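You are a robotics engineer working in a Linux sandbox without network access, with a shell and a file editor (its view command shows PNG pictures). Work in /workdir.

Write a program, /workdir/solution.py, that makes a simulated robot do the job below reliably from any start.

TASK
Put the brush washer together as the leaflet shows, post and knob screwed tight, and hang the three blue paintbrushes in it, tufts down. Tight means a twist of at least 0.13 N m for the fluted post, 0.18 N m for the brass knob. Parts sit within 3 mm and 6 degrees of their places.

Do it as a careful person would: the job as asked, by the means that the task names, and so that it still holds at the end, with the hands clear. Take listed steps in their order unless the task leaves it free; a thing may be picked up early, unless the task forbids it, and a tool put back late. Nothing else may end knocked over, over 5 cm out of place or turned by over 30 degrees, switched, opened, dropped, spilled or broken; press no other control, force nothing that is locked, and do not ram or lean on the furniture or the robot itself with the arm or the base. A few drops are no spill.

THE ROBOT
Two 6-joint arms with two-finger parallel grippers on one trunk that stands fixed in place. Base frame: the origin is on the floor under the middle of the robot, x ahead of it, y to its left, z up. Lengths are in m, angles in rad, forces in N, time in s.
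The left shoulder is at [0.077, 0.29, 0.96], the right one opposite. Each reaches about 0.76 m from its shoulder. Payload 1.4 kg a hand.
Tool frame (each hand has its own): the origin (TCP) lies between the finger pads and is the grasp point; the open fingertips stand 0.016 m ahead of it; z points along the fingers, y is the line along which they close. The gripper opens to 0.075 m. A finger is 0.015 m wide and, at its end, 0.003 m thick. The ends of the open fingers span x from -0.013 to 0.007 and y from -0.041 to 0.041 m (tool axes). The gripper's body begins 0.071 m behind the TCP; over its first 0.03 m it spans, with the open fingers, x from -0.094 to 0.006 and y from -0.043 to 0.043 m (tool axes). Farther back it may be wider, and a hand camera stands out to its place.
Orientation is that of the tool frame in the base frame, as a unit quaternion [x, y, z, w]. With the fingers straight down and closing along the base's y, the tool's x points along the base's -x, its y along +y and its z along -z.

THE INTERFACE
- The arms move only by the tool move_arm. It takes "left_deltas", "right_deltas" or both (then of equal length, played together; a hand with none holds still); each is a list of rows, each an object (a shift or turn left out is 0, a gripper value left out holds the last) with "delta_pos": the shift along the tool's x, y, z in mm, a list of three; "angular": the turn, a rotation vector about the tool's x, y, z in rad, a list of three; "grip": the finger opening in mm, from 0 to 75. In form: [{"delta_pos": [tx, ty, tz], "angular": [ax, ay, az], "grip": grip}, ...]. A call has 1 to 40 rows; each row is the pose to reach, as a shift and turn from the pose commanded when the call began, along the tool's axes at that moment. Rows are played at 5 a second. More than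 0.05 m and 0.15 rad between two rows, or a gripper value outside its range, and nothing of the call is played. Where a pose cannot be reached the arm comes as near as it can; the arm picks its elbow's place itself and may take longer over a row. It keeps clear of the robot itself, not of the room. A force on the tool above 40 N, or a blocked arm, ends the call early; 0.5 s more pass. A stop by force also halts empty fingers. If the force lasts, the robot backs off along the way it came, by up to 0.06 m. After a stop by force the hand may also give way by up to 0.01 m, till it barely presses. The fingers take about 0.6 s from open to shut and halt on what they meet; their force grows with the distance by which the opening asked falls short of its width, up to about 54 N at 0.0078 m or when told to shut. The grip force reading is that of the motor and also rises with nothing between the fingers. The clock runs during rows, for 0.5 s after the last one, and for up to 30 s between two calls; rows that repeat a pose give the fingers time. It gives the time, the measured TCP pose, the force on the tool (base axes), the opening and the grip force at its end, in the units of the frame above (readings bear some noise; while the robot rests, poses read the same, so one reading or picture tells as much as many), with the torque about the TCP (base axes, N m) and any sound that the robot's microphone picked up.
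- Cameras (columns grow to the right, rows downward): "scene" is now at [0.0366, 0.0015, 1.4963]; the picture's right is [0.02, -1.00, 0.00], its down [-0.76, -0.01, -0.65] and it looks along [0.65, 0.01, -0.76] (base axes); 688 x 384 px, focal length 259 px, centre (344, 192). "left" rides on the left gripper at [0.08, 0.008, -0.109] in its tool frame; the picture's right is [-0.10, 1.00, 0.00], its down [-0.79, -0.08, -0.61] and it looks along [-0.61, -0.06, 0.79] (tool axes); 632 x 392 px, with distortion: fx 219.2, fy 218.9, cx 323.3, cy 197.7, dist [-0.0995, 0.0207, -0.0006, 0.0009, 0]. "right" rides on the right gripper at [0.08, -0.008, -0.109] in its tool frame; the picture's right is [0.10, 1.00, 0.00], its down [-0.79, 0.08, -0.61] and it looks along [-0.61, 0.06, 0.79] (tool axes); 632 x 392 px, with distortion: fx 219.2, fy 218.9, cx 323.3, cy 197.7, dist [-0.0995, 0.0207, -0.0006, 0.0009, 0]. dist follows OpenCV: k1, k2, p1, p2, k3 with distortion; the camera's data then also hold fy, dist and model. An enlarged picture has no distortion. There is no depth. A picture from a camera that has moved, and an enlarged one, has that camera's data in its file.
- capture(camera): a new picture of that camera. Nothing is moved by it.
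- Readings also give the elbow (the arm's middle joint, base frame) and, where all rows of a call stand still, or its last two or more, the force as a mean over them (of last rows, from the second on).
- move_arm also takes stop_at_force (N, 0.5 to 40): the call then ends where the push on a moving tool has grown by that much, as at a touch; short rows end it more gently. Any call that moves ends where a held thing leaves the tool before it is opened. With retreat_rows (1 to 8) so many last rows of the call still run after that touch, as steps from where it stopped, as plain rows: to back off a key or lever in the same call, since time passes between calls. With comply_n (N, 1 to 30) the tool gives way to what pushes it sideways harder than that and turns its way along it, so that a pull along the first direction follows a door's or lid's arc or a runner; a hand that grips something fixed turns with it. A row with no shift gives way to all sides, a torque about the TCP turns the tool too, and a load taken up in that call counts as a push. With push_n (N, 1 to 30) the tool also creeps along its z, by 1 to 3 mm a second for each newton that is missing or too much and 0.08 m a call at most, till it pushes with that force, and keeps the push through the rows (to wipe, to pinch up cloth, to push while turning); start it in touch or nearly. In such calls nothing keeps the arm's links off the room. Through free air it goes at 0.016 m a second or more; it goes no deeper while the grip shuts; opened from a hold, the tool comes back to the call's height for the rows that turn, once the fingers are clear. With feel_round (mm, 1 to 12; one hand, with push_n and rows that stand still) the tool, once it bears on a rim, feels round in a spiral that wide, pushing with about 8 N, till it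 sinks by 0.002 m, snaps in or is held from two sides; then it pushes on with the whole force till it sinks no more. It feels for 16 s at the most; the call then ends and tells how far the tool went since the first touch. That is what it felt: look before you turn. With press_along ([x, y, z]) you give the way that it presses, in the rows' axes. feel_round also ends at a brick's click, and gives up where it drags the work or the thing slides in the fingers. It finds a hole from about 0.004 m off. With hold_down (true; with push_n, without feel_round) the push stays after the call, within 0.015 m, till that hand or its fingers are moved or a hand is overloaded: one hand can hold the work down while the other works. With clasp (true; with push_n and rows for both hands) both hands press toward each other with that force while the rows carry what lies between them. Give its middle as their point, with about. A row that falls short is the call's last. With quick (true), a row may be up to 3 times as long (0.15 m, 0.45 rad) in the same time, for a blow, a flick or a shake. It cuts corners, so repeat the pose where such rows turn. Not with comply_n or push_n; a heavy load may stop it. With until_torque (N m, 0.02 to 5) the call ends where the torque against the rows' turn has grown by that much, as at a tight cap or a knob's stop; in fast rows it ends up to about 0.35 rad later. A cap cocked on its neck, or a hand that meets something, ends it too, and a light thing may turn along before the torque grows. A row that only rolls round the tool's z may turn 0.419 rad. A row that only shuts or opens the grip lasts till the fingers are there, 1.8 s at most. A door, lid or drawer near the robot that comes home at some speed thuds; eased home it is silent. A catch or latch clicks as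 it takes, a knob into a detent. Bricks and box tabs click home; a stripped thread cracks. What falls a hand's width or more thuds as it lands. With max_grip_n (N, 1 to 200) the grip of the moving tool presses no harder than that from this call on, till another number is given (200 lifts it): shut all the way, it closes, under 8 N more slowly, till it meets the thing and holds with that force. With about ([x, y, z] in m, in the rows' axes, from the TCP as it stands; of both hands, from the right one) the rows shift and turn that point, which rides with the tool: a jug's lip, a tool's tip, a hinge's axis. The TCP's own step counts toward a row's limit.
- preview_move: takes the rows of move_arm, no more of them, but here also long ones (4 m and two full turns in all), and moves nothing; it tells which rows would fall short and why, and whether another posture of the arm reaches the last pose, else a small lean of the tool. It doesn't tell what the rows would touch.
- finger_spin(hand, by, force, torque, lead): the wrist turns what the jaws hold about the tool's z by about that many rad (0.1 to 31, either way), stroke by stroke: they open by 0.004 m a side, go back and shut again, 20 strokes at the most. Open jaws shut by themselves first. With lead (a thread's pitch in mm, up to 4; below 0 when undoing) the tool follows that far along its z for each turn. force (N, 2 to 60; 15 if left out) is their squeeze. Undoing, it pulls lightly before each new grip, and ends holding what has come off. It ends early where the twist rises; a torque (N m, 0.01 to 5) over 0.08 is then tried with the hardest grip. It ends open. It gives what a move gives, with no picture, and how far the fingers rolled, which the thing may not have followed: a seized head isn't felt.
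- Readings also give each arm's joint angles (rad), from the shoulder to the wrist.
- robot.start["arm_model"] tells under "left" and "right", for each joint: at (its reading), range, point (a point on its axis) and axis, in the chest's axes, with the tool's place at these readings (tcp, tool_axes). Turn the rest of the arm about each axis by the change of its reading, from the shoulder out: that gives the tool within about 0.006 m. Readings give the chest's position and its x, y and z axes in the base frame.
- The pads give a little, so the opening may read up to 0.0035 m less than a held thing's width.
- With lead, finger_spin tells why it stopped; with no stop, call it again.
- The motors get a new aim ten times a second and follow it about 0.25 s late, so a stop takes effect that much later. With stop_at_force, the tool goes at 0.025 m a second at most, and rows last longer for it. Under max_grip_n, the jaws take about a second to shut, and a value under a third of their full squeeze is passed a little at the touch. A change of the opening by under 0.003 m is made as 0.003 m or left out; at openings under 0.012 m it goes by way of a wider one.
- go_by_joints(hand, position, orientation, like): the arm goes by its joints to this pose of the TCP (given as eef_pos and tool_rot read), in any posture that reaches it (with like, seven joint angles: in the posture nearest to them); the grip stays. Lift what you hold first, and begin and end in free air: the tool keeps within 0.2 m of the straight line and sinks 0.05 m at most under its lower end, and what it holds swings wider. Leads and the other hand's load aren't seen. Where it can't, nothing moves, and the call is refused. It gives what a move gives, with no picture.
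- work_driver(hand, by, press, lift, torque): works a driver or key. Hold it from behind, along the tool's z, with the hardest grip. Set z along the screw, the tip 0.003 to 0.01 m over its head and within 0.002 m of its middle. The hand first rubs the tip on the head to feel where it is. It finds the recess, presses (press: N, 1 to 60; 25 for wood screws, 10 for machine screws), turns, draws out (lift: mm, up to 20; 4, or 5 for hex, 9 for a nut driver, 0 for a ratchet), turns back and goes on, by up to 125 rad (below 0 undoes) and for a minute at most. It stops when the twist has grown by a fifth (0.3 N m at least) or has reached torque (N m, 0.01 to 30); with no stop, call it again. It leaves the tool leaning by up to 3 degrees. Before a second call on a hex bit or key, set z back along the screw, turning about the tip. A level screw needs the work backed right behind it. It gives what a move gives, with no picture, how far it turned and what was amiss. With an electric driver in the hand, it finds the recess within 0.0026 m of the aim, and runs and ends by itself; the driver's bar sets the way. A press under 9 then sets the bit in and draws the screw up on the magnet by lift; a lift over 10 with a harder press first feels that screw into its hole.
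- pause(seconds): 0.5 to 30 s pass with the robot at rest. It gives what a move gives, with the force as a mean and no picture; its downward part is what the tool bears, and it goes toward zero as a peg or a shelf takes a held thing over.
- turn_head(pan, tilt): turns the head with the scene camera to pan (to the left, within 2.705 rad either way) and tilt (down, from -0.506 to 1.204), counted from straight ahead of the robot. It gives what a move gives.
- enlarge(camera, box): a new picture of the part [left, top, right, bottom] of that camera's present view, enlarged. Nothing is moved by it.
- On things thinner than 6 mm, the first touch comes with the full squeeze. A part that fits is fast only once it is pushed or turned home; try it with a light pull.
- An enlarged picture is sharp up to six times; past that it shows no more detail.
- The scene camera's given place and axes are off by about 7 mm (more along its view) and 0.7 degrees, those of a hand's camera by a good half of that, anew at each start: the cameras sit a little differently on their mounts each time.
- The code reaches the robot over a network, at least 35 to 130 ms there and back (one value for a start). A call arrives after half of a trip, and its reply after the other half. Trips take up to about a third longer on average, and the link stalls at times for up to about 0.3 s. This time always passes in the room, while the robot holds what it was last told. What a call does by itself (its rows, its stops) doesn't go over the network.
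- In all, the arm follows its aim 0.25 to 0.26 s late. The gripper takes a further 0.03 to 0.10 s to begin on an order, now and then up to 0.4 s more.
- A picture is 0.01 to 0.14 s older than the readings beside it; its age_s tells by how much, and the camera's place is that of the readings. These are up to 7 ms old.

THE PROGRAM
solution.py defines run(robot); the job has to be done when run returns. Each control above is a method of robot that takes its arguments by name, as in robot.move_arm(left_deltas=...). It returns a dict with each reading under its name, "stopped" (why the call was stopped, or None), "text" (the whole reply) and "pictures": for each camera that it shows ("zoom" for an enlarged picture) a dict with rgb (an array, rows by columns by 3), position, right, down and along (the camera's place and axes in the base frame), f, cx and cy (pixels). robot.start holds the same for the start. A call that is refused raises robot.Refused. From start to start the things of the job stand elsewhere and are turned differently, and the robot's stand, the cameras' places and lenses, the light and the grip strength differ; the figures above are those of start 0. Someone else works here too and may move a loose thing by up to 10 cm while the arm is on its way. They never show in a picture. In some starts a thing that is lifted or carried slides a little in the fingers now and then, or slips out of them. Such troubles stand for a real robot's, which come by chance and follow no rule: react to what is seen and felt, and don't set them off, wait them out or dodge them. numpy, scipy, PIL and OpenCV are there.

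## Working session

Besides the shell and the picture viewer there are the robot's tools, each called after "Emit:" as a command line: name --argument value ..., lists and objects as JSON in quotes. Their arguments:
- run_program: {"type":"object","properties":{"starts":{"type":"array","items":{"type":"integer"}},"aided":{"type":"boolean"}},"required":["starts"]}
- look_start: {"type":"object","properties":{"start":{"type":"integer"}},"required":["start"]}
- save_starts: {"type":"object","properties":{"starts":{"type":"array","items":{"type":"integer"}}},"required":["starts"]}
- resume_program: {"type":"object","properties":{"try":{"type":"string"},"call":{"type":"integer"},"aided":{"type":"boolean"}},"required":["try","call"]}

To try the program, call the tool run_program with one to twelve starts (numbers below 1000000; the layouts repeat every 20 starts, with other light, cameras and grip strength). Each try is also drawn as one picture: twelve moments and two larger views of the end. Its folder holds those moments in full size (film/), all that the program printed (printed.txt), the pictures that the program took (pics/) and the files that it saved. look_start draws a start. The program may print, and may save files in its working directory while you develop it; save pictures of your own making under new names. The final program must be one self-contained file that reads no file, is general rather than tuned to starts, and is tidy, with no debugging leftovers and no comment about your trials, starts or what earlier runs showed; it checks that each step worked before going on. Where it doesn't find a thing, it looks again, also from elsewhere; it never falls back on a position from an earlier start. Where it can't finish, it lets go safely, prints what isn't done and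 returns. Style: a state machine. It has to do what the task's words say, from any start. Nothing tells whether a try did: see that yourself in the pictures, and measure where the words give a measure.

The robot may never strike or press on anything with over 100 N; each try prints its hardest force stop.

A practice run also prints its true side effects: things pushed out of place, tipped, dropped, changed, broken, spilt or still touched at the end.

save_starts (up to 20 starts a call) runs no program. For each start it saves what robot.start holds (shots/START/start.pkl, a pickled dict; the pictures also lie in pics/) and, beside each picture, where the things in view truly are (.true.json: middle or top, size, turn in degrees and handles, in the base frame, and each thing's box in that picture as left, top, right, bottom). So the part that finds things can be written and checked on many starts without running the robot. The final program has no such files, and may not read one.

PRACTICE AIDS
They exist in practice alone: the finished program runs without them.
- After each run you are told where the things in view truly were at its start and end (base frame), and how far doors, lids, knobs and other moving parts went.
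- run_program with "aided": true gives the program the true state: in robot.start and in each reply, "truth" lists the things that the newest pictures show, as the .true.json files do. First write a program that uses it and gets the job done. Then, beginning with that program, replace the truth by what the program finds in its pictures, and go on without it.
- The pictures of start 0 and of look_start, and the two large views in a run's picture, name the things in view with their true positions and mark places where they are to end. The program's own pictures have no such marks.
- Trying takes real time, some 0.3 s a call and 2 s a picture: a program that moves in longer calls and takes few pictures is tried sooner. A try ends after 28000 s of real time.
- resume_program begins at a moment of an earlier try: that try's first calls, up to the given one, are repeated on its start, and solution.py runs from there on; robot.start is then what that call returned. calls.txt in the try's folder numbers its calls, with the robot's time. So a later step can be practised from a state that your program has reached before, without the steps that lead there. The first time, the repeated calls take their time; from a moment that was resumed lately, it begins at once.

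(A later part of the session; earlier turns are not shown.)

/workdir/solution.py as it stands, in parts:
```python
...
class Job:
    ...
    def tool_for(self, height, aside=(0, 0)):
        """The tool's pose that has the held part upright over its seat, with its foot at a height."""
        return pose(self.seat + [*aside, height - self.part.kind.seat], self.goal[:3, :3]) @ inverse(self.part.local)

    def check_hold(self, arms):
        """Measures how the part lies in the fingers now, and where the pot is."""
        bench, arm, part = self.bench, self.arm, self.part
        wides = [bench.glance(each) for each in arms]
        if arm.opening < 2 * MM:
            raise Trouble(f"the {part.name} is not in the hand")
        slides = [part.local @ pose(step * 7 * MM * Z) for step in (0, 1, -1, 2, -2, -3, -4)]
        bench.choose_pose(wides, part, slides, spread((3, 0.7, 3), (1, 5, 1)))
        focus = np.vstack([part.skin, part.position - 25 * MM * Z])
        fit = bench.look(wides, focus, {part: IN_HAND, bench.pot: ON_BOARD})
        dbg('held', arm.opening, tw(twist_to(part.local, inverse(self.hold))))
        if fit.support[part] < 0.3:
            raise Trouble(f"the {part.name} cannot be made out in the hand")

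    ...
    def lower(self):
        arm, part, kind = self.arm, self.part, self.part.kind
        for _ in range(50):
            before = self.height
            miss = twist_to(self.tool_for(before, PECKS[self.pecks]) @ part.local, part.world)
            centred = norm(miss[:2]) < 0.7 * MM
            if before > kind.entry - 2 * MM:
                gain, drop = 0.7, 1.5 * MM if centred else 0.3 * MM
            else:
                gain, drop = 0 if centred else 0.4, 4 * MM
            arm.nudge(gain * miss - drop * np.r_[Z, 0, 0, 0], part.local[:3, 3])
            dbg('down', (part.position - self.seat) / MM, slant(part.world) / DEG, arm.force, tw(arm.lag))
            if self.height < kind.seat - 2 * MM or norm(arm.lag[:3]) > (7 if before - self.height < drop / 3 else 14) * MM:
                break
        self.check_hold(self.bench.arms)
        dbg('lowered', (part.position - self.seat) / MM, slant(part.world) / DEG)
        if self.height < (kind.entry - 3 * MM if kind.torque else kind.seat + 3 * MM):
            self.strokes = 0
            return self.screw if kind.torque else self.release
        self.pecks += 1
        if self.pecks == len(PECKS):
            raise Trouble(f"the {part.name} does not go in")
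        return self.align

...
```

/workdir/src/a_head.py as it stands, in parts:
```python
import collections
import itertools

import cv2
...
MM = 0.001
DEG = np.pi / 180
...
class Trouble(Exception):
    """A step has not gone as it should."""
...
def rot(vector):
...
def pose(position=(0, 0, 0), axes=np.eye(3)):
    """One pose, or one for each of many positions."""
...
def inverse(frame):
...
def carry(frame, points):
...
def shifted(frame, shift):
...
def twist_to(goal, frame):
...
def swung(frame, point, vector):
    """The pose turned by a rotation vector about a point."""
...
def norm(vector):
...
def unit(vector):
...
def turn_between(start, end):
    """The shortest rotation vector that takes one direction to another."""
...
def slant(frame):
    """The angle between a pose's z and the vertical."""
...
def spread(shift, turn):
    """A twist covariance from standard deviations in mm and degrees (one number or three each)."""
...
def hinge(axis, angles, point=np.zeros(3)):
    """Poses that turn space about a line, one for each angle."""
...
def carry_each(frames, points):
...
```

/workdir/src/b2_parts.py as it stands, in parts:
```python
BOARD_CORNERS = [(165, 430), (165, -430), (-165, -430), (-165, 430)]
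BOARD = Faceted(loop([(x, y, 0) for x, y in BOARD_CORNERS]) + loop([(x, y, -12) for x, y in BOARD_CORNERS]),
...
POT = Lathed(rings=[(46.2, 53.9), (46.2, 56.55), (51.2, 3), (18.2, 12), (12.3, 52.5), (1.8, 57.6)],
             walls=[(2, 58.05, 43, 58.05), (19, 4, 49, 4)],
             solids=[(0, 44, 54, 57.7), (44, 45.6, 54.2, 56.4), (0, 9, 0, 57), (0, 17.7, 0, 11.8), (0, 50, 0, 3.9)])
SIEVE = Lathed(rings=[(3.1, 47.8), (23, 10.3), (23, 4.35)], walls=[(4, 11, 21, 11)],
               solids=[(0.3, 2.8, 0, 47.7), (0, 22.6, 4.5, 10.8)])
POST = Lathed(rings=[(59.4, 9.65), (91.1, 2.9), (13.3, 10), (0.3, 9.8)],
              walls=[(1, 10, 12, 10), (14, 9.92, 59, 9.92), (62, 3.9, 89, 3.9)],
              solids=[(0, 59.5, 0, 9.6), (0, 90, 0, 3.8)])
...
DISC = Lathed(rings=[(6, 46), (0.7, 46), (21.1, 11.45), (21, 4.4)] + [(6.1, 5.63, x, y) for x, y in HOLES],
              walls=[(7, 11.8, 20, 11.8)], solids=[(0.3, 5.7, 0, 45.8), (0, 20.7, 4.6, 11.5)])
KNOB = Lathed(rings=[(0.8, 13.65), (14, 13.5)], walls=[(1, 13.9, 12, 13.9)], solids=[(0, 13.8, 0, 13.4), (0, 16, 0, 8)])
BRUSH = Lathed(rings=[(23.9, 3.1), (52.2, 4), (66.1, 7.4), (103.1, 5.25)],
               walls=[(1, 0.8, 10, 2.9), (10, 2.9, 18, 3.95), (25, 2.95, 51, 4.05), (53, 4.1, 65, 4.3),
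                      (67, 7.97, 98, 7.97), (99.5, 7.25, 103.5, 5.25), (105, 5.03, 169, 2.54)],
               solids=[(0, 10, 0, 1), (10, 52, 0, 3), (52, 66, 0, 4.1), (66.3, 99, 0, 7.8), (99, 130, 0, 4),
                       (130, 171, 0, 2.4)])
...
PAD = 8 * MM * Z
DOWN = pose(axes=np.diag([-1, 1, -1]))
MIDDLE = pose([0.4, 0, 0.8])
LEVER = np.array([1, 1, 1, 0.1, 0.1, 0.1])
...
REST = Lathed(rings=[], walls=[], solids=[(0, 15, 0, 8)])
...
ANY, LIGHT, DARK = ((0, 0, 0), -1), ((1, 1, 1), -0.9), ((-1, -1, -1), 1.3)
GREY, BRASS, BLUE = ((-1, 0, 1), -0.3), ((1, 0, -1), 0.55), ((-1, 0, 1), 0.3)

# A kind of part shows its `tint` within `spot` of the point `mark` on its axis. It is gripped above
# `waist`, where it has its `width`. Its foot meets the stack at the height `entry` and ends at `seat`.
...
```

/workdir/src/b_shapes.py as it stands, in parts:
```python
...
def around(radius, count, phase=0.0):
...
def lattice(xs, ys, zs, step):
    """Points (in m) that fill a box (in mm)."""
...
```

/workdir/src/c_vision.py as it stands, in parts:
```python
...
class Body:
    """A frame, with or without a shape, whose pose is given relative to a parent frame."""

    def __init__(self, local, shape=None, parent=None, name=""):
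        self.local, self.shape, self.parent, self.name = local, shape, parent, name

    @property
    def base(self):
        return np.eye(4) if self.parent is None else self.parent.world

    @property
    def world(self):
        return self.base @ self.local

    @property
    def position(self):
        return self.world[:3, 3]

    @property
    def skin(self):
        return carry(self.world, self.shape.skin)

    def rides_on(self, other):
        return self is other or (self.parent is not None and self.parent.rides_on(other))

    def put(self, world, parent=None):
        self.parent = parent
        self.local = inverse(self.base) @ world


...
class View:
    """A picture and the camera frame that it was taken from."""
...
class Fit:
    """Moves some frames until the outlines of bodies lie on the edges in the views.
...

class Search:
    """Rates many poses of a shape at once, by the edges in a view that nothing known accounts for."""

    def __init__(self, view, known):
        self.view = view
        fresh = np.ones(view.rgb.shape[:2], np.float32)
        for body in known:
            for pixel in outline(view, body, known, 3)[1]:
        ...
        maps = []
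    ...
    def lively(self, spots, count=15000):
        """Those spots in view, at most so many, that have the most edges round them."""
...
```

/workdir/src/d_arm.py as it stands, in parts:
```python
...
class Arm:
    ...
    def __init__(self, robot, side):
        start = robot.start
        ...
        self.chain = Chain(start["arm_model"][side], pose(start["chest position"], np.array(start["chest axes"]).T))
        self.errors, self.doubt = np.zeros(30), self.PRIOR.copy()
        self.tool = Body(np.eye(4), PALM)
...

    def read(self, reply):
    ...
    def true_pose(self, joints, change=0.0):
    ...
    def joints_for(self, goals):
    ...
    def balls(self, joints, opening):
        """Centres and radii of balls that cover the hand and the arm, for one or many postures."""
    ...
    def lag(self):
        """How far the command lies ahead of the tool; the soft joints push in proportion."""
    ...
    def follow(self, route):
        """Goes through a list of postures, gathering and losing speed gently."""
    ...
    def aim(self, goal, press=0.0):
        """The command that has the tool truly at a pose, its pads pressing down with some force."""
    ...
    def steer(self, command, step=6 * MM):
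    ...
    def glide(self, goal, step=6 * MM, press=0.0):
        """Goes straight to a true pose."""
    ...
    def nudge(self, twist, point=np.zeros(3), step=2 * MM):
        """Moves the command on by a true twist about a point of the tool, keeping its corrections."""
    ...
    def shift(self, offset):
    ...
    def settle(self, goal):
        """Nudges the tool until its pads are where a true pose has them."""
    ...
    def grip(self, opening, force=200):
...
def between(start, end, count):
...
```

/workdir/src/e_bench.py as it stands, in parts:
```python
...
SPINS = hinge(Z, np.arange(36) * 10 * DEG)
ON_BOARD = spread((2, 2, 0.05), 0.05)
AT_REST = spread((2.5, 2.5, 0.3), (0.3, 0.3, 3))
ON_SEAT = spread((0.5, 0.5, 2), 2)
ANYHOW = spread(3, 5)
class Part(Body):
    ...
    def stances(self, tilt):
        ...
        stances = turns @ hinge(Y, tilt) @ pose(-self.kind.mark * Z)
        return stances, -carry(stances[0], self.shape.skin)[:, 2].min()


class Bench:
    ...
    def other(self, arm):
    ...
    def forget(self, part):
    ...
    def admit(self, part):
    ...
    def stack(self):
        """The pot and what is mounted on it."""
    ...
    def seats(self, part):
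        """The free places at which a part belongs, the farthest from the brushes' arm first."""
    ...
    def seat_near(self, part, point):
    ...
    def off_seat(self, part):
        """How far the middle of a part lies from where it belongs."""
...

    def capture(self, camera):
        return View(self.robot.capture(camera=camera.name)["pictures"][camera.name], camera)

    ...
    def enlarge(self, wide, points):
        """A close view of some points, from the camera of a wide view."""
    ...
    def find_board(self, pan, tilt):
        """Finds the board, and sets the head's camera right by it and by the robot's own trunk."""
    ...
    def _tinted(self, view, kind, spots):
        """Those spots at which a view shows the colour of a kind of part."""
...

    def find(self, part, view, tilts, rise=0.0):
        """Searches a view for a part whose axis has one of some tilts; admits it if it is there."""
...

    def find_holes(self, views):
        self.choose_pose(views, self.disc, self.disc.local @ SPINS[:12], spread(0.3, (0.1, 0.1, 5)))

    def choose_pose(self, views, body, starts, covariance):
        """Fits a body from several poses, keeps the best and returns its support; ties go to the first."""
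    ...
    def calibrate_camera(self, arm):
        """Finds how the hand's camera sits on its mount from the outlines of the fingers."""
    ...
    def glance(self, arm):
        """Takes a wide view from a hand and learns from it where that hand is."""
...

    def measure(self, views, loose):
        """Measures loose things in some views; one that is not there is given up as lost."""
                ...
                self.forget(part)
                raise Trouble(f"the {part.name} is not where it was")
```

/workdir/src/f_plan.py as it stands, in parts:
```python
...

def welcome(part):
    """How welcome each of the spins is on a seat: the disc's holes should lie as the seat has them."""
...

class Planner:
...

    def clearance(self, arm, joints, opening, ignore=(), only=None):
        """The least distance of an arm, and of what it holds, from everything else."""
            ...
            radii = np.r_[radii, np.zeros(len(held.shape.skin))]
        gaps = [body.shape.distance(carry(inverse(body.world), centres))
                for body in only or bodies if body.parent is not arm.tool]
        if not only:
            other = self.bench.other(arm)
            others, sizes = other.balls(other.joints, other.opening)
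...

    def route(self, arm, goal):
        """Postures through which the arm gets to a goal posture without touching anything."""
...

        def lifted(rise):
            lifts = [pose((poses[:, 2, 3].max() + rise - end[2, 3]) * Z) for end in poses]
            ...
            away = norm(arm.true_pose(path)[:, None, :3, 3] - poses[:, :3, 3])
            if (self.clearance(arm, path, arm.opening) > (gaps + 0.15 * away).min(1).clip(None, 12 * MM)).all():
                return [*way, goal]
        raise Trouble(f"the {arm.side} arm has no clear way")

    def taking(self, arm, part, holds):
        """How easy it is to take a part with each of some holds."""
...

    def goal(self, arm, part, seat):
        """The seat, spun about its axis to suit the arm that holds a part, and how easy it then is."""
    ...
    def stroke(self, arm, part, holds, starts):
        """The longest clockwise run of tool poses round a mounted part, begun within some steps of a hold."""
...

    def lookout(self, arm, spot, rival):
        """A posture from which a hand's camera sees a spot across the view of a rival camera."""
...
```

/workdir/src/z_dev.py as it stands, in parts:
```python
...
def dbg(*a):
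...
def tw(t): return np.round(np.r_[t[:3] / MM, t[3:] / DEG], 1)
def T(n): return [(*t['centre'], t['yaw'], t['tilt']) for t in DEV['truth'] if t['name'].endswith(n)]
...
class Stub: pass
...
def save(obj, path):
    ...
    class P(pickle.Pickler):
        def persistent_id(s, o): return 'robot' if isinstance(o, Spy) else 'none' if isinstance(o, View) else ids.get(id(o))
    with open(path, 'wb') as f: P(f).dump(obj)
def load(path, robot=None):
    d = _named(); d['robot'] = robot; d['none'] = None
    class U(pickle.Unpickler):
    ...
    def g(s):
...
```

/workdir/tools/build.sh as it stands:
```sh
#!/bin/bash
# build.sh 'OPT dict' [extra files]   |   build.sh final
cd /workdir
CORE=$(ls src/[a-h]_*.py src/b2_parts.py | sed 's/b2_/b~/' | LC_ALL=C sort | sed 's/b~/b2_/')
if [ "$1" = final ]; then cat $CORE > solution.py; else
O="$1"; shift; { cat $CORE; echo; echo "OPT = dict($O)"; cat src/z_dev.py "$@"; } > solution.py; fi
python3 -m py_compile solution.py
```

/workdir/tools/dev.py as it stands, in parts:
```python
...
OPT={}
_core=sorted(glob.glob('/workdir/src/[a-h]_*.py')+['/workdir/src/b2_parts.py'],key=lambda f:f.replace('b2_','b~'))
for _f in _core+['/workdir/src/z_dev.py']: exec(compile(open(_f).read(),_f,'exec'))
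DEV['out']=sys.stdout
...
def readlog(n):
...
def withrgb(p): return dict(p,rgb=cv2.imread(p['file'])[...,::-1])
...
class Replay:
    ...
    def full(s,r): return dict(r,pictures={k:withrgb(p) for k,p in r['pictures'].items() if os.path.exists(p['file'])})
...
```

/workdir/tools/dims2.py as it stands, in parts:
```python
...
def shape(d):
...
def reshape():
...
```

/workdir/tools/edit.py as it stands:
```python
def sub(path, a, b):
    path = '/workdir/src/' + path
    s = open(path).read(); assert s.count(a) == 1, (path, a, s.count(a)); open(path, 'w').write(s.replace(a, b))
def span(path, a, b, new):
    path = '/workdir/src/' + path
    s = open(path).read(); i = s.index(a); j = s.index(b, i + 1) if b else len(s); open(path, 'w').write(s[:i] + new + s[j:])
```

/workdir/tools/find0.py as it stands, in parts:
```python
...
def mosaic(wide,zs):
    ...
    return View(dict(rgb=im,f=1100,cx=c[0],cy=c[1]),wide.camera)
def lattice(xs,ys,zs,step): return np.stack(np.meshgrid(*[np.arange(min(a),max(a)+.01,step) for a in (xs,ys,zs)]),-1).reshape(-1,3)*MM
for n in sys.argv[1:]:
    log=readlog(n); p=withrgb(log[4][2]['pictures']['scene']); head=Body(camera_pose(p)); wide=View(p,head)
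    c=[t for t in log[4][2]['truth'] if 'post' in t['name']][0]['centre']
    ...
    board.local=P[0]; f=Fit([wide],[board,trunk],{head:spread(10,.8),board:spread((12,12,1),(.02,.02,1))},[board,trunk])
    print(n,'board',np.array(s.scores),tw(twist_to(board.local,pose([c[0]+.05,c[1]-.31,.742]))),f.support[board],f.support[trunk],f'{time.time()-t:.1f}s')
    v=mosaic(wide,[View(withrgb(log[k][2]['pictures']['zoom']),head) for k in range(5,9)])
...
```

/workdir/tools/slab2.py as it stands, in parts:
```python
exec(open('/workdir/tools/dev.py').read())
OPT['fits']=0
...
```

```bash
cd /workdir && python3 - <<'E'
exec(open('tools/edit.py').read())
sub('a_head.py','import collections\n','import collections\nimport contextlib\n')
sub('c_vision.py','\n\n\n\nclass Search','\n\n\nclass Search')
sub('b2_parts.py','BOARD_CORNERS = ','BOARD_TOP = 742\nBOARD_CORNERS = ')
span('b2_parts.py','# A kind of part',None,'''# A kind of part rests with its axis at one of its `tilts`, and shows its `tint` within `spot` of the
# point `mark` on that axis. It is gripped above `waist`, where it has its `width`. Its foot meets the
# stack at the height `entry` and ends at the height `seat`.
Kind = collections.namedtuple("Kind", "name shape tilts tint torque mark spot waist width entry seat")
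KINDS = [Kind(*traits, *np.multiply(sizes, MM)) for *traits, sizes in (
    ("pot", POT, [0], ANY, None, (25, 30, 0, 116, 0, 0)),
    ("sieve", SIEVE, [0], LIGHT, None, (3, 20, 3, 22, 51, 18)),
    ("post", POST, [0, 90], GREY, 0.13, (45, 4, 27, 20, 51, 41)),
    ("disc", DISC, [0], DARK, None, (6, 17, 6, 23.5, 132, 101)),
    ("knob", KNOB, [0, 90], BRASS, 0.18, (8, 7, 0.5, 28, 132, 122)),
    *[("brush", BRUSH, [90], BLUE, None, (115, 1.5, 73, 16, 107, 41))] * 3)]

''')
sub('d_arm.py','        self.errors, self.doubt = np.zeros(30)','        self.shoulder = self.chain.points[0]\n        self.errors, self.doubt = np.zeros(30)')
span('e_bench.py','    def find(self','    def find_holes','''    def find(self, part, view):
        """Searches a view for a part, first as it would rest and then at any tilt."""
        search, rise = Search(view, self.blockers), 8.5 * (part in self.brushes)
        for tilts, covariance in ((part.kind.tilts, AT_REST), (range(15, 180, 15), ANYHOW)):
            starts = []
            for tilt in tilts:
                stances, height = part.stances(tilt * DEG)
                spots = carry(self.board.world, lattice((-200, 260), (-620, 620), [height / MM + rise], 2))
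                starts += search.best(part.shape, stances, search.lively(self._tinted(view, part.kind, spots)), 4)
            self.admit(part)
            if self.choose_pose([view], part, starts + self.seats(part), covariance) > 0.55:
                if self.disc.rides_on(part):
                    self.find_holes([view])
                return True
            self.forget(part)
        return False

    def note_rests(self):
        """Notes the little blocks that the brushes are laid out on."""
        spots = [carry(brush.world, along * MM * Z) for brush in self.brushes if brush in self.known
                 for along in (40, 128)]
        self.rests = [Body(pose([x, y, self.board.position[2]]), REST) for x, y, _ in spots]

    def check_places(self, overview):
        """Forgets the loose things that a view from the head no longer shows where they were."""
        loose = [part for part in self.known if part.parent is None]
        fit = Fit([overview], [self.board, self.trunk, *loose], {self.head: spread(0.5, 0.05)}, self.blockers)
        for part in loose:
            if fit.seen[part] > 8 and fit.support[part] < 0.55:
                self.forget(part)

''')
sub('e_bench.py','''        return stances, -carry(stances[0], self.shape.skin)[:, 2].min()
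''','''        heights = (self.shape.solids[:, :2] - self.kind.mark) * np.cos(tilt) - self.shape.solids[:, 3:] * np.sin(tilt)
        return stances, -heights.min()
''')
sub('e_bench.py','''    def capture(self''','''    def seated(self, part):
        return norm(self.off_seat(part)) < 3 * MM and slant(part.world) < 6 * DEG

    def mount(self, part):
        """Notes that a part now stands upright on the stack."""
        seat = self.seat_near(part, part.position)
        axes = rot(turn_between(part.world[:3, 2], Z)) @ part.world[:3, :3]
        part.put(pose([*seat[:2], max(part.position[2], seat[2])], axes), self.pot)

    def capture(self''')

span('f_plan.py','SPINS = ','def welcome','''Grasp = collections.namedtuple("Grasp", "ease arm hold opening")

# Manners of gripping, the best first: their worth, the shift along the part (in lengths of it),
# how much less deep the fingers reach, and how much wider than the part they open.
MANNERS = [(1, 0, 0, 16 * MM), (0.8, 0, 3.5 * MM, 16 * MM),
           (0.7, 0.06, 3.5 * MM, 8 * MM), (0.7, -0.06, 3.5 * MM, 8 * MM)]
HOVER = 25 * MM


def hold_pose(kind, lean, along=0.0, shy=0.0):
    """The tool's pose in the frame of a part that it holds by the waist, leaning from its axis."""
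    height = kind.waist + along * kind.shape.height + (2.5 + 8 * abs(np.cos(lean)) + 7.3 * abs(np.sin(lean))) * MM
    return pose(height * Z) @ hinge(Y, -lean) @ DOWN @ pose(-PAD - shy * Z)


''')
span('f_plan.py','    def clearance','        gaps = [body','''    def clearance(self, arm, joints, opening, ignore=(), only=None, slack=0.0):
        """The least distance of an arm, and of its load with some slack under it, from everything else."""
        bench, load = self.bench, self.bench.load(arm)
        centres, radii = arm.balls(joints, opening)
        bodies = [body for body in bench.known + bench.ground + bench.fixtures if body not in ignore]
        if load in bodies:
            skin = carry_each(arm.true_pose(joints) @ load.local, load.shape.skin)
            centres = np.concatenate([centres, *(skin - sink * Z for sink in {0.0, slack})], -2)
            radii = np.r_[radii, np.zeros(centres.shape[-2] - len(radii))]
''')
sub('f_plan.py','other = self.bench.other(arm)','other = bench.other(arm)')
span('f_plan.py','    def route','        def lifted','''    def route(self, arm, goal, slack=15 * MM):
        """Postures through which the arm gets to a goal posture without touching anything."""
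        if arm.chain.room(goal) < -0.03:
            raise Trouble(f"the {arm.side} arm cannot get there")
        ends = np.array([arm.joints, goal])
        poses = arm.true_pose(ends)
        gaps = self.clearance(arm, ends, arm.opening, slack=slack) - 2 * MM
        low, high = arm.chain.limits + [[0.05], [-0.05]]

''')
sub('f_plan.py','''            if (self.clearance(arm, path, arm.opening) > (gaps + 0.15 * away).min(1).clip(None, 12 * MM)).all():
''','''            needed = (gaps + 0.15 * away).min(1).clip(None, 12 * MM)
            if (self.clearance(arm, path, arm.opening, slack=slack) > needed).all():
''')
span('f_plan.py','    def taking','    def goal','''    def way_out(self, arm, frame):
        """The best straight shift that takes the open hand from a pose toward free air."""
        back, inward = -frame[:3, 2], unit((arm.shoulder - frame[:3, 3]) * [1, 1, 0])
        ways = unit(np.array([back, back + Z, Z, 2 * back + inward, back + inward, inward]))
        joints = arm.joints_for(pose(ways[:, None] * np.arange(10)[:, None] * 5 * MM) @ frame)
        gaps, room = self.clearance(arm, joints, arm.opening), arm.chain.room(joints)
        free = (gaps > min(gaps[0, 0] - MM, 3 * MM)) & (room > min(room[0, 0] - 0.005, 0.02))
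        steps = free[:, 1:].cumprod(1).sum(1)
        return ways[steps.argmax()] * steps.max() * 5 * MM

    def taking(self, arm, part, holds, opening):
        """How easy it is to take a part with each of some holds; the fingers should close level."""
        takes = part.world @ holds
        ease, level = np.full(takes.shape[:-2], -1.0), 1 - 3 * np.abs(takes[..., 2, 1])
        takes = takes[level > 0]
        ease[level > 0] = level[level > 0] * np.minimum(self.ease(arm, takes, opening, [part, *self.bench.ground]),
                                                        self.ease(arm, above(part, takes), opening, [part]))
        return ease

    def setting(self, arm, part, seat, holds):
        """How easy it is to set a part on a seat with each of some holds, spun about its axis."""
        bench, kind = self.bench, part.kind
        sets, rise = seat @ holds, pose((kind.entry - kind.seat + HOVER) * Z)
        close = [Body(seat, part.shape), *bench.stack, bench.board]
        ease = np.minimum(self.ease(arm, sets, kind.width + 10 * MM, close, [part]),
                          self.ease(arm, rise @ sets, kind.width, ignore=[part]))
        return np.min([np.roll(ease, shift, 0) for shift in range(7 if kind.torque else 1)], 0)

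    def grasp(self, part):
        """The easiest way to take a part to its seat or, failing that, just to take it."""
        leans, seat, grasps = np.arange(-110, 111, 5) * DEG, self.bench.seats(part)[0], []
        for worth, along, shy, play in MANNERS:
            holds = SPINS[:, None] @ np.array([hold_pose(part.kind, lean, along, shy) for lean in leans])
            opening = part.kind.width + play
            for arm in self.bench.arms:
                taking, setting = self.taking(arm, part, holds, opening), self.setting(arm, part, seat, holds)
                setting = np.max([share * np.roll(setting, -k, 0) for k, share in enumerate(welcome(part))], 0)
                ease = np.minimum(taking, np.maximum(setting, 0.02 * taking)) * (1 - 0.3 * np.abs(leans - 20 * DEG))
                grasps.append(Grasp(worth * ease.max(), arm, holds.reshape(-1, 4, 4)[ease.argmax()], opening))
            best = max(grasps, key=lambda grasp: grasp.ease)
            if best.ease > 0.3:
                break
        return best

''')
sub('f_plan.py','def welcome','''def above(part, takes):
    """The poses at which the hand hovers before it goes down to take a part."""
    return pose((part.skin[:, 2].max() + 35 * MM - takes[..., 2, 3:]).clip(35 * MM, 60 * MM) * Z) @ takes


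def welcome''')
sub('f_plan.py','    def lookout','''    def resting_place(self, arm, part):
        """A tool pose that lays the held part on a free spot of the board, upright if it can stand."""
        bench, axis = self.bench, (DOWN @ part.local)[:3, 2]
        spots = carry(bench.board.world, lattice((-120, 120), (-360, 360), [0.5], 60))
        places = []
        for wanted in (Z, X, -X):
            if round(90 * (1 - wanted[2])) in part.kind.tilts:
                tool = pose(axes=rot(turn_between(axis, wanted))) @ DOWN
                skin = carry(tool @ part.local, part.shape.skin)
                tool = shifted(tool, -np.r_[skin[:, :2].mean(0), skin[:, 2].min()])
                goals = (pose(spots)[:, None] @ SPINS[::3] @ tool).reshape(-1, 4, 4)
                reach = np.abs(carry_each(inverse(bench.board.world) @ goals @ part.local, part.shape.skin))
                goals = goals[(reach[..., :2] < BOARD_CORNERS[0]).all((1, 2))]
                ease = np.min([self.ease(arm, pose(rise * Z) @ goals, part.kind.width + 16 * MM, [bench.board])
                               for rise in (2 * MM, HOVER)], 0)
                ease *= (1 + wanted[2]) * (1 - norm(goals[:, :3, 3] - MIDDLE[:3, 3]))
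                places.append((ease.max(), goals[ease.argmax()]))
        ease, place = max(places, key=lambda entry: entry[0])
        if ease <= 0:
            raise Trouble(f"there is no place for the {part.name}")
        return place

    def lookout''')
E
cat > src/g_job.py <<'E'
# ---------------------------------------------------------------------------------------------
# The job, as a state machine: each state does one step, checks it and names the next state
# ---------------------------------------------------------------------------------------------

STATES = """survey search choose plan approach grasp lift bring align lower engage take_over screw tighten release verify inspect put_down recover give_up""".split()
IN_HAND = spread((1, 0.7, 1), (0.7, 1.5, 0.7))
PECKS = MM * np.vstack([np.zeros((2, 2)), around(1.3, 5), around(2.4, 7)])
MOST_SETBACKS = 6
MOST_STROKES = 40


class Job:
    def __init__(self, robot):
        self.bench = Bench(robot)
        self.planner = Planner(self.bench)
        self.mishaps = Trouble, robot.Refused
        self.part, self.arm, self.surveyed = None, self.bench.arms[0], False
        self.hold = self.goal = self.sweep = None
        self.setbacks = self.fumbles = self.pecks = self.strokes = 0

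    def run(self, state):
        while state:
            try:
                state = state()
            except self.mishaps as mishap:
                print(f"Setback: {mishap}")
                self.setbacks += 1
                state = self.recover if self.setbacks < MOST_SETBACKS else self.give_up

    # Steps that several states share

    @property
    def helper(self):
        return self.bench.other(self.arm)

    @property
    def height(self):
        return self.part.position[2] - self.bench.pot.position[2]

    def travel(self, arm, joints):
        if norm(joints - arm.joints) > 0.03:
            arm.follow(self.planner.route(arm, joints))

    def park(self):
        for arm in (self.helper, self.arm):
            self.travel(arm, arm.parked)

    def look_at(self, spot):
        """Brings the nearest free hand to where it looks at a spot across the head's line of sight."""
        bench = self.bench
        arm = min((arm for arm in bench.arms if not bench.load(arm)), key=lambda arm: norm(arm.shoulder - spot))
        self.travel(bench.other(arm), bench.other(arm).parked)
        self.travel(arm, self.planner.lookout(arm, spot, bench.head.position))
        return arm

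    def tool_for(self, height, aside=(0, 0)):
        """The tool's pose that has the held part upright over its seat, with its foot at a height."""
        seat = self.bench.seat_near(self.part, self.goal[:3, 3])
        return pose(seat + [*aside, height - self.part.kind.seat], self.goal[:3, :3]) @ inverse(self.part.local)

    def check_hold(self, arms):
        """Measures how the part lies in the fingers, and where its seat is; tells if it has kept still."""
        bench, arm, part = self.bench, self.arm, self.part
        if arm.opening < 2 * MM:
            raise Trouble(f"the {part.name} is not in the hand")
        before = part.local
        views = bench.views(arms, np.vstack([part.skin, part.position - 30 * MM * Z]))
        pads, axes = carry(arm.tool.world, PAD), arm.tool.world[:3, :3]
        pivots = hinge(axes[:, 1], np.arange(-60, 61, 3) * DEG, pads) @ part.world
        search = Search(views[arms.index(arm)], [body for body in bench.blockers if body is not part])
        slid = search.best(part.shape, pose(-pads) @ pivots, pads + lattice((-30, 30), [0], (-30, 30), 1.5) @ axes.T, 5)
        bench.choose_pose(views, part, [before, *(inverse(arm.tool.world) @ frame for frame in slid)], 4 * IN_HAND)
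        fit = bench.fit(views, {part: IN_HAND, bench.pot: ON_BOARD})
        dbg('held', arm.opening, tw(twist_to(part.local, inverse(self.hold))), fit.support[part])
        if fit.support[part] < 0.45:
            raise Trouble(f"the {part.name} cannot be made out in the hand")
        bench.expect(fit, bench.pot)
        if part in bench.brushes and len(arms) > 1:
            bench.find_holes(views)
        return norm(twist_to(part.local, before) * LEVER) < 6 * MM

    def raise_part(self):
        """Lifts the held part clear of the board, or of the stack."""
        part, pot = self.part, self.bench.pot
        over_pot = norm((part.position - pot.position)[:2]) < POT.radius
        rise = pot.position[2] + over_pot * part.kind.entry + HOVER - part.skin[:, 2].min()
        if rise > 2 * MM:
            self.arm.shift(max(rise, 0 if over_pot else HOVER) * Z)

    def grip_part(self, force):
        self.arm.grip(0, force)
        dbg('gripped', self.arm.opening, self.arm.force)
        if abs(self.arm.opening + MM - self.part.kind.width) > 4 * MM:
            raise Trouble(f"the fingers have missed the {self.part.name}")

    def let_go(self):
        self.arm.steer(self.arm.reading)
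        self.arm.grip(self.part.kind.width + 12 * MM)

    def withdraw(self):
        self.arm.shift(self.planner.way_out(self.arm, self.arm.tool.world))

    def wind_back(self):
        """Turns the open hand back round the mounted part; returns the poses of the next stroke."""
        bench, arm, part = self.bench, self.arm, self.part
        postures = arm.joints_for(pose(part.position) @ self.sweep)
        arm.follow(postures[norm(postures - arm.joints).argmin()::-1])
        bench.measure([bench.glance(arm)], {part: spread((0.1, 0.1, 1), 0.3), bench.pot: ON_BOARD})
        bench.mount(part)
        arm.settle(pose(part.position) @ self.sweep[0])
        return pose(part.position) @ self.sweep

    # States: finding things

    def survey(self):
        """Finds the board and the things on it, and lets each hand learn where it truly is."""
        bench = self.bench
        self.park()
        overview = next(filter(None, (bench.find_board(pan, tilt) for pan in (0, 0.3, -0.3) for tilt in (1.1, 0.9))), None)
        if overview is None:
            raise Trouble("the board is nowhere to be seen")
        for part in sorted(bench.missing, key=lambda part: part.shape is POST):
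            bench.find(part, overview)
        bench.note_rests()
        for arm in bench.arms:
            for number, (y, yaw, lean) in enumerate(((0.3, -40, 15), (0.2, -90, 25), (0.15, 10, 5))):
                frame = pose([0.35, y * arm.outward, 0.95]) @ hinge(Z, yaw * DEG * arm.outward) @ hinge(Y, -lean * DEG)
                self.travel(arm, arm.joints_for(frame @ DOWN))
                if number == 0:
                    bench.calibrate_camera(arm)
                bench.glance(arm)
            self.travel(arm, arm.parked)
        self.surveyed = True
        return self.choose

    def search(self):
        """Finds what has been lost or moved: from the head, else from the hands; then measures it."""
        bench = self.bench
        self.park()
        overview = bench.overview()
        bench.check_places(overview)
        while bench.missing:
            part = bench.missing[0]
            spots = carry(bench.board.world, lattice([-60], (-300, 300), [130], 200))
            views = itertools.chain([overview], (bench.glance(self.look_at(spot)) for spot in spots))
            if not any(bench.find(part, view) for view in views):
                raise Trouble(f"the {part.name} is nowhere to be seen")
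            dbg('FOUND', part.name, part.position / MM, part.world[:3, 2], T(part.name))
            if part is not bench.pot:
                bench.pin_down(part, overview, self.look_at(part.skin.mean(0) + 50 * MM * Z))
                dbg('PINNED', carry(part.world, part.shape.height / 2 * Z) / MM, part.world[:3, 2], T(part.name))
        return self.choose

    def choose(self):
        """Picks the next part in the leaflet's order, and goes on from where that part is."""
        bench = self.bench
        if bench.missing:
            return self.search
        if bench.load(self.arm):
            return self.lift if self.fumbles < 2 else self.put_down
        if all(part.done for part in bench.parts):
            return self.inspect
        self.part = next(part for part in bench.parts if not part.done)
        return self.take_over if self.part.parent is bench.pot else self.plan

    # States: taking a part

    def plan(self):
        self.park()
        grasp = self.planner.grasp(self.part)
        dbg('plan', self.part.name, grasp.arm.side, grasp.ease, 'lean', np.arctan2(-grasp.hold[2, 0], -grasp.hold[2, 2]) / DEG)
        if grasp.ease <= 0:
            raise Trouble(f"the {self.part.name} cannot be taken as it lies")
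        self.arm, self.hold = grasp.arm, grasp.hold
        self.arm.grip(grasp.opening)
        return self.approach

    def approach(self):
        bench, arm, part = self.bench, self.arm, self.part
        self.travel(arm, arm.joints_for(above(part, part.world @ self.hold)))
        bench.measure(bench.views([arm], part.skin), {part: AT_REST})
        return self.grasp

    def grasp(self):
        bench, arm, part = self.bench, self.arm, self.part
        arm.glide(shifted(part.world @ self.hold, 6 * MM * Z))
        bench.measure([bench.glance(arm)], {part: AT_REST})
        arm.glide(part.world @ self.hold, step=2 * MM)
        arm.settle(part.world @ self.hold)
        self.grip_part(30)
        part.put(arm.tool.world @ inverse(self.hold), arm.tool)
        self.fumbles = 0
        return self.lift

    def lift(self):
        self.raise_part()
        self.check_hold([self.arm])
        self.pecks = 0
        return self.bring

    # States: putting it on the stack

    def bring(self):
        bench, arm, part = self.bench, self.arm, self.part
        self.travel(self.helper, self.helper.parked)
        ease, self.goal = self.planner.goal(arm, part, bench.seats(part)[0])
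        dbg('goal', ease)
        if ease <= 0 or self.fumbles > 4:
            return self.put_down
        self.travel(arm, arm.joints_for(self.tool_for(part.kind.entry + HOVER)))
        self.travel(self.helper, self.planner.lookout(self.helper, part.position - 10 * MM * Z, arm.camera.position))
        return self.align if self.check_hold(bench.arms) else self.slid()

    def slid(self):
        self.fumbles += 1
        self.raise_part()
        return self.bring

    def align(self):
        height = min(self.height + 6 * MM, self.part.kind.entry + 5 * MM)
        self.arm.glide(self.tool_for(max(self.height, height + 4 * MM)), step=3 * MM)
        self.arm.glide(self.tool_for(height), step=2 * MM)
        return self.lower if self.check_hold(self.bench.arms) else self.slid()

    def lower(self):
        """Lowers the part in small steps, keeping it over its seat, until something bears it."""
        arm, part, kind = self.arm, self.part, self.part.kind
        for _ in range(50):
            before = self.height
            miss = twist_to(self.tool_for(before, PECKS[self.pecks]) @ part.local, part.world)
            centred = norm(miss[:2]) < 0.7 * MM
            if before > kind.entry - 2 * MM:
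                gain, drop = 0.7, 1.5 * MM if centred else 0.3 * MM
            else:
                gain, drop = 0 if centred else 0.4, 4 * MM
            arm.nudge(gain * miss - drop * np.r_[Z, 0, 0, 0], part.local[:3, 3])
            dbg('down', self.bench.off_seat(part) / MM, slant(part.world) / DEG, arm.force, tw(arm.lag))
            stalled = before - self.height < drop / 3
            if self.height < kind.seat - 2 * MM or norm(arm.lag[:3]) > (7 if stalled else 14) * MM:
                break
        steady = self.check_hold(self.bench.arms)
        off = self.bench.off_seat(part)
        dbg('lowered', off / MM, slant(part.world) / DEG)
        if norm(off[:2]) < 4 * MM and self.height < (kind.entry - 2 * MM if kind.torque else kind.seat + 3 * MM):
            return self.engage if kind.torque else self.release
        self.pecks += 1
        if self.pecks == len(PECKS):
            raise Trouble(f"the {part.name} does not go in")
        return self.align if steady else self.slid()

    def engage(self):
        """Gives the thread its first turn before the fingers let go."""
        arm, part = self.arm, self.part
        self.bench.mount(part)
        self.travel(self.helper, self.helper.parked)
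        self.turn(self.planner.stroke(arm, part, [inverse(part.world) @ arm.tool.world], 1), press=3)
        self.withdraw()
        return self.take_over

    def turn(self, poses, press):
        """Turns the gripped part through some poses and lets go; tells if it ran freely."""
        arm, free = self.arm, True
        if len(poses):
            arm.glide(poses[0], press=press)
            commands = [arm.aim(frame, press) for frame in poses]
            free = arm.play([step for ends in zip(commands, commands[1:]) for step in between(*ends, 2)], until_torque=0.1)
        dbg('stroke', self.strokes, len(poses), self.height / MM, free, arm.moment, arm.force, T('pot'), T(self.part.name))
        self.let_go()
        return free

    def take_over(self):
        """Brings the arm that can make the longest strokes round the mounted part."""
        bench, planner, part = self.bench, self.planner, self.part
        self.park()
        holds = np.array([hold_pose(part.kind, lean * DEG) for lean in (0, 10, 20, 30)])
        sweeps = {arm: planner.stroke(arm, part, holds, 36)[1:-1] for arm in (self.arm, self.helper)}
        arm = self.arm = max(sweeps, key=lambda arm: min(len(sweeps[arm]), 16))
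        if len(sweeps[arm]) < 3:
            raise Trouble(f"no hand can turn the {part.name}")
        self.sweep, self.strokes = pose(-part.position) @ sweeps[arm], 0
        dbg('sweep', arm.side, len(self.sweep), np.arccos(-self.sweep[0][2, 2]) / DEG)
        middle = self.sweep[len(self.sweep) // 2]
        arm.grip(part.kind.width + 12 * MM)
        way = planner.way_out(arm, shifted(middle, part.position))
        self.travel(arm, arm.joints_for(shifted(middle, part.position + way)))
        bench.measure(bench.views([arm], part.skin), {part: ON_SEAT, bench.pot: ON_BOARD})
        arm.glide(shifted(middle, part.position + 2 * MM * Z))
        return self.screw

    def screw(self):
        self.strokes += 1
        if self.strokes > MOST_STROKES:
            raise Trouble(f"the {self.part.name} does not screw down")
        poses = self.wind_back()
        self.grip_part(35)
        free = self.turn(poses, press=6)
        return self.screw if free or self.height > self.part.kind.seat + 3 * MM else self.tighten

    def tighten(self):
        """Turns slowly, pressing the pot onto the board, until the twist is well over what is asked."""
        arm, part = self.arm, self.part
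        start = self.wind_back()[0]
        self.grip_part(200)
        torques, enough = [0.0], 1.6 * part.kind.torque + 0.03
        for angle in np.arange(0, 45, 1.5) * DEG:
            turned = swung(start, part.position, -angle * Z)
            arm.glide(turned, 3 * MM, press=22)
            torques.append(arm.moment[2])
            if np.mean(torques[-2:]) > enough:
                break
        dbg('tighten', self.height / MM, np.array(torques), arm.force, T('pot'), T(part.name))
        arm.glide(turned, 3 * MM)
        if np.mean(torques[-2:]) > enough:
            return self.release
        self.let_go()
        return self.screw

    def release(self):
        self.bench.mount(self.part)
        self.let_go()
        self.withdraw()
        return self.verify

    def verify(self):
        bench, part = self.bench, self.part
        self.check_seats([part], bench.views([self.arm] if part.kind.torque else bench.arms, part.skin))
        return self.choose

    def check_seats(self, parts, views):
        bench = self.bench
        bench.measure(views, {**dict.fromkeys(parts, ON_SEAT), bench.pot: ON_BOARD})
        for part in parts:
            dbg('seated', part.name, bench.off_seat(part) / MM, slant(part.world) / DEG, T('pot'), T(part.name))
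            part.done = bench.seated(part)
            if not part.done:
                part.put(part.world, bench.pot if part.kind.torque else None)
                raise Trouble(f"the {part.name} does not sit right")

    def inspect(self):
        """Looks once more at the hung brushes, and takes the hands away."""
        bench = self.bench
        focus = np.vstack([part.skin for part in bench.stack])
        views = bench.views([self.look_at(bench.disc.position + 20 * MM * Z)], focus)
        self.check_seats(bench.brushes, views + [bench.enlarge(bench.capture(bench.head), focus)])
        self.park()
        print("The brush washer is put together and the brushes hang in it.")

    # States: when something has gone wrong

    def put_down(self):
        """Lays the held part on the board, so that it can be taken anew."""
        bench, arm, part = self.bench, self.arm, self.part
        self.setbacks += 1
        place = self.planner.resting_place(arm, part)
        self.travel(arm, arm.joints_for(shifted(place, HOVER * Z)))
        bench.glance(arm)
        arm.glide(place, step=2 * MM)
        arm.settle(place)
        part.put(part.world)
        self.let_go()
        self.withdraw()
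        return self.search if self.setbacks < MOST_SETBACKS else self.give_up

    def recover(self):
        """Eases the working arm and gets it clear; it keeps hold of what it still carries."""
        bench, arm = self.bench, self.arm
        arm.steer(arm.reading)
        if bench.load(arm) and arm.opening < 2 * MM:
            bench.forget(self.part)
        if bench.load(arm):
            self.fumbles += 1
            self.raise_part()
        elif self.part:
            self.let_go()
            self.withdraw()
        return self.search if self.surveyed else self.survey

    def give_up(self):
        with contextlib.suppress(*self.mishaps):
            self.recover()
        with contextlib.suppress(*self.mishaps):
            if self.bench.load(self.arm):
                self.put_down()
        with contextlib.suppress(*self.mishaps):
            self.park()
        print("Not done:", ", ".join(part.name for part in self.bench.parts if not part.done) or "the last check")


def run(robot):
    job = Job(robot)
    job.run(job.survey)
E
python3 - <<'E'
exec(open('/workdir/tools/edit.py').read())
span('e_bench.py','    def measure',None,'''    def expect(self, fit, part):
        """Gives a part up as lost if a fit should have met it and has not."""
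        if fit.seen[part] > 12 and fit.support[part] < 0.38:
            self.forget(part)
            raise Trouble(f"the {part.name} is not where it was")

    def measure(self, views, loose):
        fit = self.fit(views, loose)
        for part in reversed(loose):
            self.expect(fit, part)

    def pin_down(self, part, overview, arm):
        """Measures a newly found part from two sides: how far along the head's ray, and how it lies."""
        slides = pose(np.outer([0, 1, -1, 2, -2, 3, -3, -4, -5, -6], 8 * MM * unit(part.position - self.head.position)))
        views = [overview, *self.views([arm], np.vstack(carry_each(slides[:5], part.skin)))]
        self.choose_pose(views, part, slides @ part.local, ANYHOW)
        self.measure(views, {part: ANYHOW})
        off = self.off_seat(part)
        if self.seated(part) or (part.kind.torque and norm(off[:2]) < 3 * MM and abs(off[2]) < 10 * MM):
            self.mount(part)
            part.done = not part.kind.torque


''')
sub('e_bench.py','''    @property
    def ground''','''    @property
    def missing(self):
        return [part for part in (self.pot, *self.parts) if part not in self.known]

    @property
    def ground''')
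E
cat > tools/plan0.py <<'E'
exec(open('/workdir/tools/dev.py').read())
POTS={0:(.52,-.045),1:(.47,-.095),13:(.47,-.095),2:(.42,.005),18:(.42,.005),3:(.47,.055),4:(.37,.005),5:(.37,-.045),17:(.37,-.045),6:(.37,.055),7:(.37,.105),11:(.37,.105),8:(.37,-.095),9:(.47,.105),19:(.47,.105),10:(.47,-.045),12:(.42,.055),14:(.52,.005),15:(.52,-.095),16:(.42,.105)}
def fake(n):
    class R: start=pickle.load(open(f'/workdir/shots/{n}/start.pkl','rb')); Refused=Exception
    s=Bench(R); T=[t for c in ('scene','left','right') for t in json.load(open(f'/workdir/shots/{n}/pics/000_{c}.true.json'))['things']]
    s.pot.local=pose([*POTS[n],0.742]); s.board.local=shifted(s.pot.local,[-0.03,0,0])
    for part in s.parts[:4]:
        t=[t for t in T if part.name in t['name'].split()]
        part.local=pose([*t[0]['centre'][:2],0.742]) if t else pose(s.pot.position+[-0.08,0.31,0]) if part.name=='post' else pose(s.pot.position+[0.1,0.15,0])
    for part,y in zip(s.parts[4:],(-0.17,-0.245,-0.32)): part.local=pose(s.pot.position+[-0.096,y,0.0163],rot(Y*90*DEG))
    s.known=[s.pot,*s.parts]; s.note_rests()
    for a in s.arms: a.joints=a.parked; a.tool.local=a.true_pose(a.joints)
    return s,Planner(s)
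lean=lambda h: round(np.arctan2(-h[2,0],-h[2,2])/DEG)
show=lambda g: f'{g.arm.side[0]}{max(g.ease,-1):.2f}@{lean(g.hold)}'
if sys.argv[0].endswith('plan0.py'):
  for n in map(int,sys.argv[1:]):
    b,p=fake(n); out=[]; t=time.time()
    for part in b.parts[:4]:
        out.append(f'{part.name} '+show(p.grasp(part))); part.put(b.seats(part)[0],b.pot)
        if part.kind.torque: out.append(str([len(p.stroke(a,part,np.array([hold_pose(part.kind,l*DEG) for l in (0,10,20,30)]),36)) for a in b.arms]))
    print(n,' | '.join(out),f'{time.time()-t:.1f}s'); out=[]
    keep=[x.world for x in b.parts[4:]]; a=b.arms[1]
    d=a.chain.points[0]-b.pot.position; toward=np.arctan2(d[1],d[0])
    for yaw in (0,30,60,90):
        b.parts[2].local=pose(b.parts[2].local[:3,3],rot(Z*(toward+yaw*DEG))); o=[]
        for x,k in zip(b.parts[4:],keep): x.put(k)
        for part in b.parts[4:]: o.append(show(p.grasp(part))); part.put(b.seats(part)[0],b.pot)
        out.append(f'{yaw}: '+' '.join(o))
    print('    ',' | '.join(out),f'{time.time()-t:.1f}s')
E
(python3 tools/plan0.py 0 4 8 9 > /tmp/p1 &  python3 tools/plan0.py 14 15 7 1 > /tmp/p2; wait; cat /tmp/p1 /tmp/p2)
```

```text
0 sieve l0.95@30 | post l0.91@35 | [10, 17] | disc l0.92@35 | knob l0.88@40 | [7, 15] 2.8s
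     0: r0.59@90 r0.62@90 r0.42@85 | 30: r0.62@90 r0.59@90 r0.42@85 | 60: r0.01@90 r0.55@90 r0.56@90 | 90: r0.62@90 r0.50@85 r0.43@90 7.0s
4 sieve r1.00@20 | post l0.98@20 | [23, 23] | disc l1.00@20 | knob l0.36@0 | [23, 23] 4.2s
     0: r0.73@70 r0.73@65 r0.76@65 | 30: r0.71@70 r0.74@70 r0.76@65 | 60: r0.46@65 r0.74@70 r0.76@65 | 90: r0.71@70 r0.74@70 r0.76@65 10.4s
8 sieve r1.00@20 | post l0.99@20 | [22, 23] | disc l1.00@20 | knob l0.99@20 | [16, 23] 4.0s
     0: r0.75@65 r0.75@65 r0.72@70 | 30: r0.74@65 r0.75@65 r0.72@70 | 60: r0.46@65 r0.75@65 r0.71@70 | 90: r0.74@65 r0.75@65 r0.72@70 9.9s
9 sieve l1.00@20 | post l0.99@20 | [23, 9] | disc l1.00@20 | knob l0.99@20 | [23, 7] 3.2s
     0: r0.63@90 r0.65@85 r0.68@80 | 30: r0.62@90 r0.66@85 r0.68@80 | 60: r0.01@90 r0.66@85 r0.68@80 | 90: r0.62@90 r0.66@85 r0.68@80 8.8s
14 sieve l1.00@20 | post l0.96@25 | [14, 13] | disc l0.95@30 | knob l0.94@30 | [12, 11] 2.4s
     0: r0.62@90 r0.62@90 r0.55@90 | 30: r0.62@90 r0.62@90 r0.54@90 | 60: r0.01@90 r0.43@85 r0.62@90 | 90: r0.62@90 r0.62@90 r0.62@90 6.5s
15 sieve r0.99@20 | post l0.88@40 | [0, 23] | disc l0.89@40 | knob l0.86@45 | [0, 17] 2.6s
     0: r0.56@90 r0.60@90 r0.24@85 | 30: r0.62@90 r0.53@90 r0.29@90 | 60: r0.01@90 r0.47@85 r0.32@90 | 90: r0.62@90 r0.53@90 r0.28@90 10.5s
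7 sieve l0.97@20 | post l0.99@20 | [24, 23] | disc l0.99@20 | knob l0.99@20 | [24, 17] 3.8s
     0: r0.70@75 r0.73@70 r0.74@70 | 30: r0.69@75 r0.73@70 r0.74@70 | 60: l0.43@85 r0.73@70 r0.74@70 | 90: r0.69@75 r0.73@70 r0.74@70 9.7s
1 sieve r1.00@20 | post l0.94@30 | [11, 23] | disc l0.92@35 | knob l0.91@35 | [9, 23] 3.1s
     0: r0.67@80 r0.67@80 r0.63@85 | 30: r0.57@85 r0.68@80 r0.64@85 | 60: r0.34@80 r0.68@80 r0.64@85 | 90: r0.58@85 r0.68@80 r0.64@85 8.1s
```

```bash
cd /workdir && python3 - <<'E'
exec(open('/workdir/tools/edit.py').read())
sub('z_dev.py',"'none' if isinstance(o, View) else","'none' if isinstance(o, View) else 'refused' if getattr(o, '__name__', '') == 'Refused' else")
sub('z_dev.py',"d['none'] = None","d['none'] = None; d['refused'] = getattr(robot, 'Refused', None)")
E
tools/build.sh "" && cat > /tmp/d.py <<'E'
exec(open('/workdir/tools/dev.py').read())
exec(open('/workdir/tools/find0.py').read().split('def lattice')[0].split('\n',2)[2])
n=sys.argv[1]; log=readlog(n); p=withrgb(log[4][2]['pictures']['scene'])
class R:
    start=Replay(n).start; Refused=Exception
    def turn_head(**k): pass
    def capture(**k): return dict(pictures=dict(scene=p))
b=Bench(R); Bench.overview=lambda s: mosaic(View(p,s.head),[View(withrgb(log[k][2]['pictures']['zoom']),s.head) for k in range(5,9)])
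v=b.find_board(0,1.1); OPT['fits']=0
for part in sorted(b.missing,key=lambda part: part.shape is POST):
    t=time.time(); print(b.find(part,v),part.position/MM,f'{time.time()-t:.1f}s')
OPT['fits']=1; b.check_places(v)
E
python3 /tmp/d.py 16.111
```

```text
[0 0s]    fit [0] scene[ 0.5  1.5  0.7 -0.2 -0.1 -0.3] board[-11.6  -4.8  -0.1   0.   -0.   -0.1] boa:0.99/80 tru:0.83/96 0.0s
[0 0s]    fit [0, 0] scene[ 0.6  0.3  0.1 -0.   0.1  0. ] board[-0.6  0.1 -0.1  0.  -0.   0.1] boa:1.00/325 tru:0.95/311 0.1s
[0 0s]    choose pot 103/0.87 -13/0.20 1/0.20 -29/0.07 0/0.00
True [369.92 105.13 741.81] 0.6s
[0 0s]    choose sieve 52/1.00 0/0.15 0/0.00 -4/0.19 5/0.41
True [225.66 281.08 741.82] 0.4s
[0 0s]    choose disc 57/0.80 0/0.00 1/0.07 -2/0.00 -15/0.10
[0 0s]    choose disc 58/0.80 56/0.82 57/0.82 69/0.96 69/0.96 58/0.83 55/0.80 57/0.81 58/0.82 57/0.80 57/0.82 57/0.81
True [439.04 270.37 741.7 ] 0.6s
[0 0s]    choose knob 21/1.00 0/0.00 4/0.34 -3/0.12 5/0.53 4/0.57 4/0.57 3/0.52 -3/0.12
True [311.74 371.25 741.82] 0.7s
[0 0s]    choose brush 32/0.85 38/0.85 32/0.91 17/0.66 -7/0.09 -8/0.09 -7/0.03
True [ 273.89 -214.9   758.14] 1.8s
[0 0s]    choose brush 32/0.85 32/0.91 13/0.70 13/0.54 -5/0.12 -7/0.04 -7/0.07
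True [273.86 -64.93 758.16] 2.0s
[0 0s]    choose brush 34/0.91 13/0.70 13/0.67 32/0.89 -5/0.12 -7/0.04 -7/0.07
True [ 273.9  -139.86  758.14] 2.0s
[0 0s]    choose post 17/0.69 2/0.50 0/0.00 2/0.44 0/0.00 6/0.75 6/0.62 0/0.00 -7/0.04
True [289.69 415.29 741.85] 4.7s
[0 0s]    fit [0] scene[-0.1 -0.  -0.   0.  -0.   0. ] boa:1.00/165 tru:1.00/215 pot:0.87/216 sie:1.00/75 dis:0.96/123 kno:1.00/32 bru:0.85/79 bru:0.85/65 bru:0.89/66 pos:0.69/58 0.2s
```

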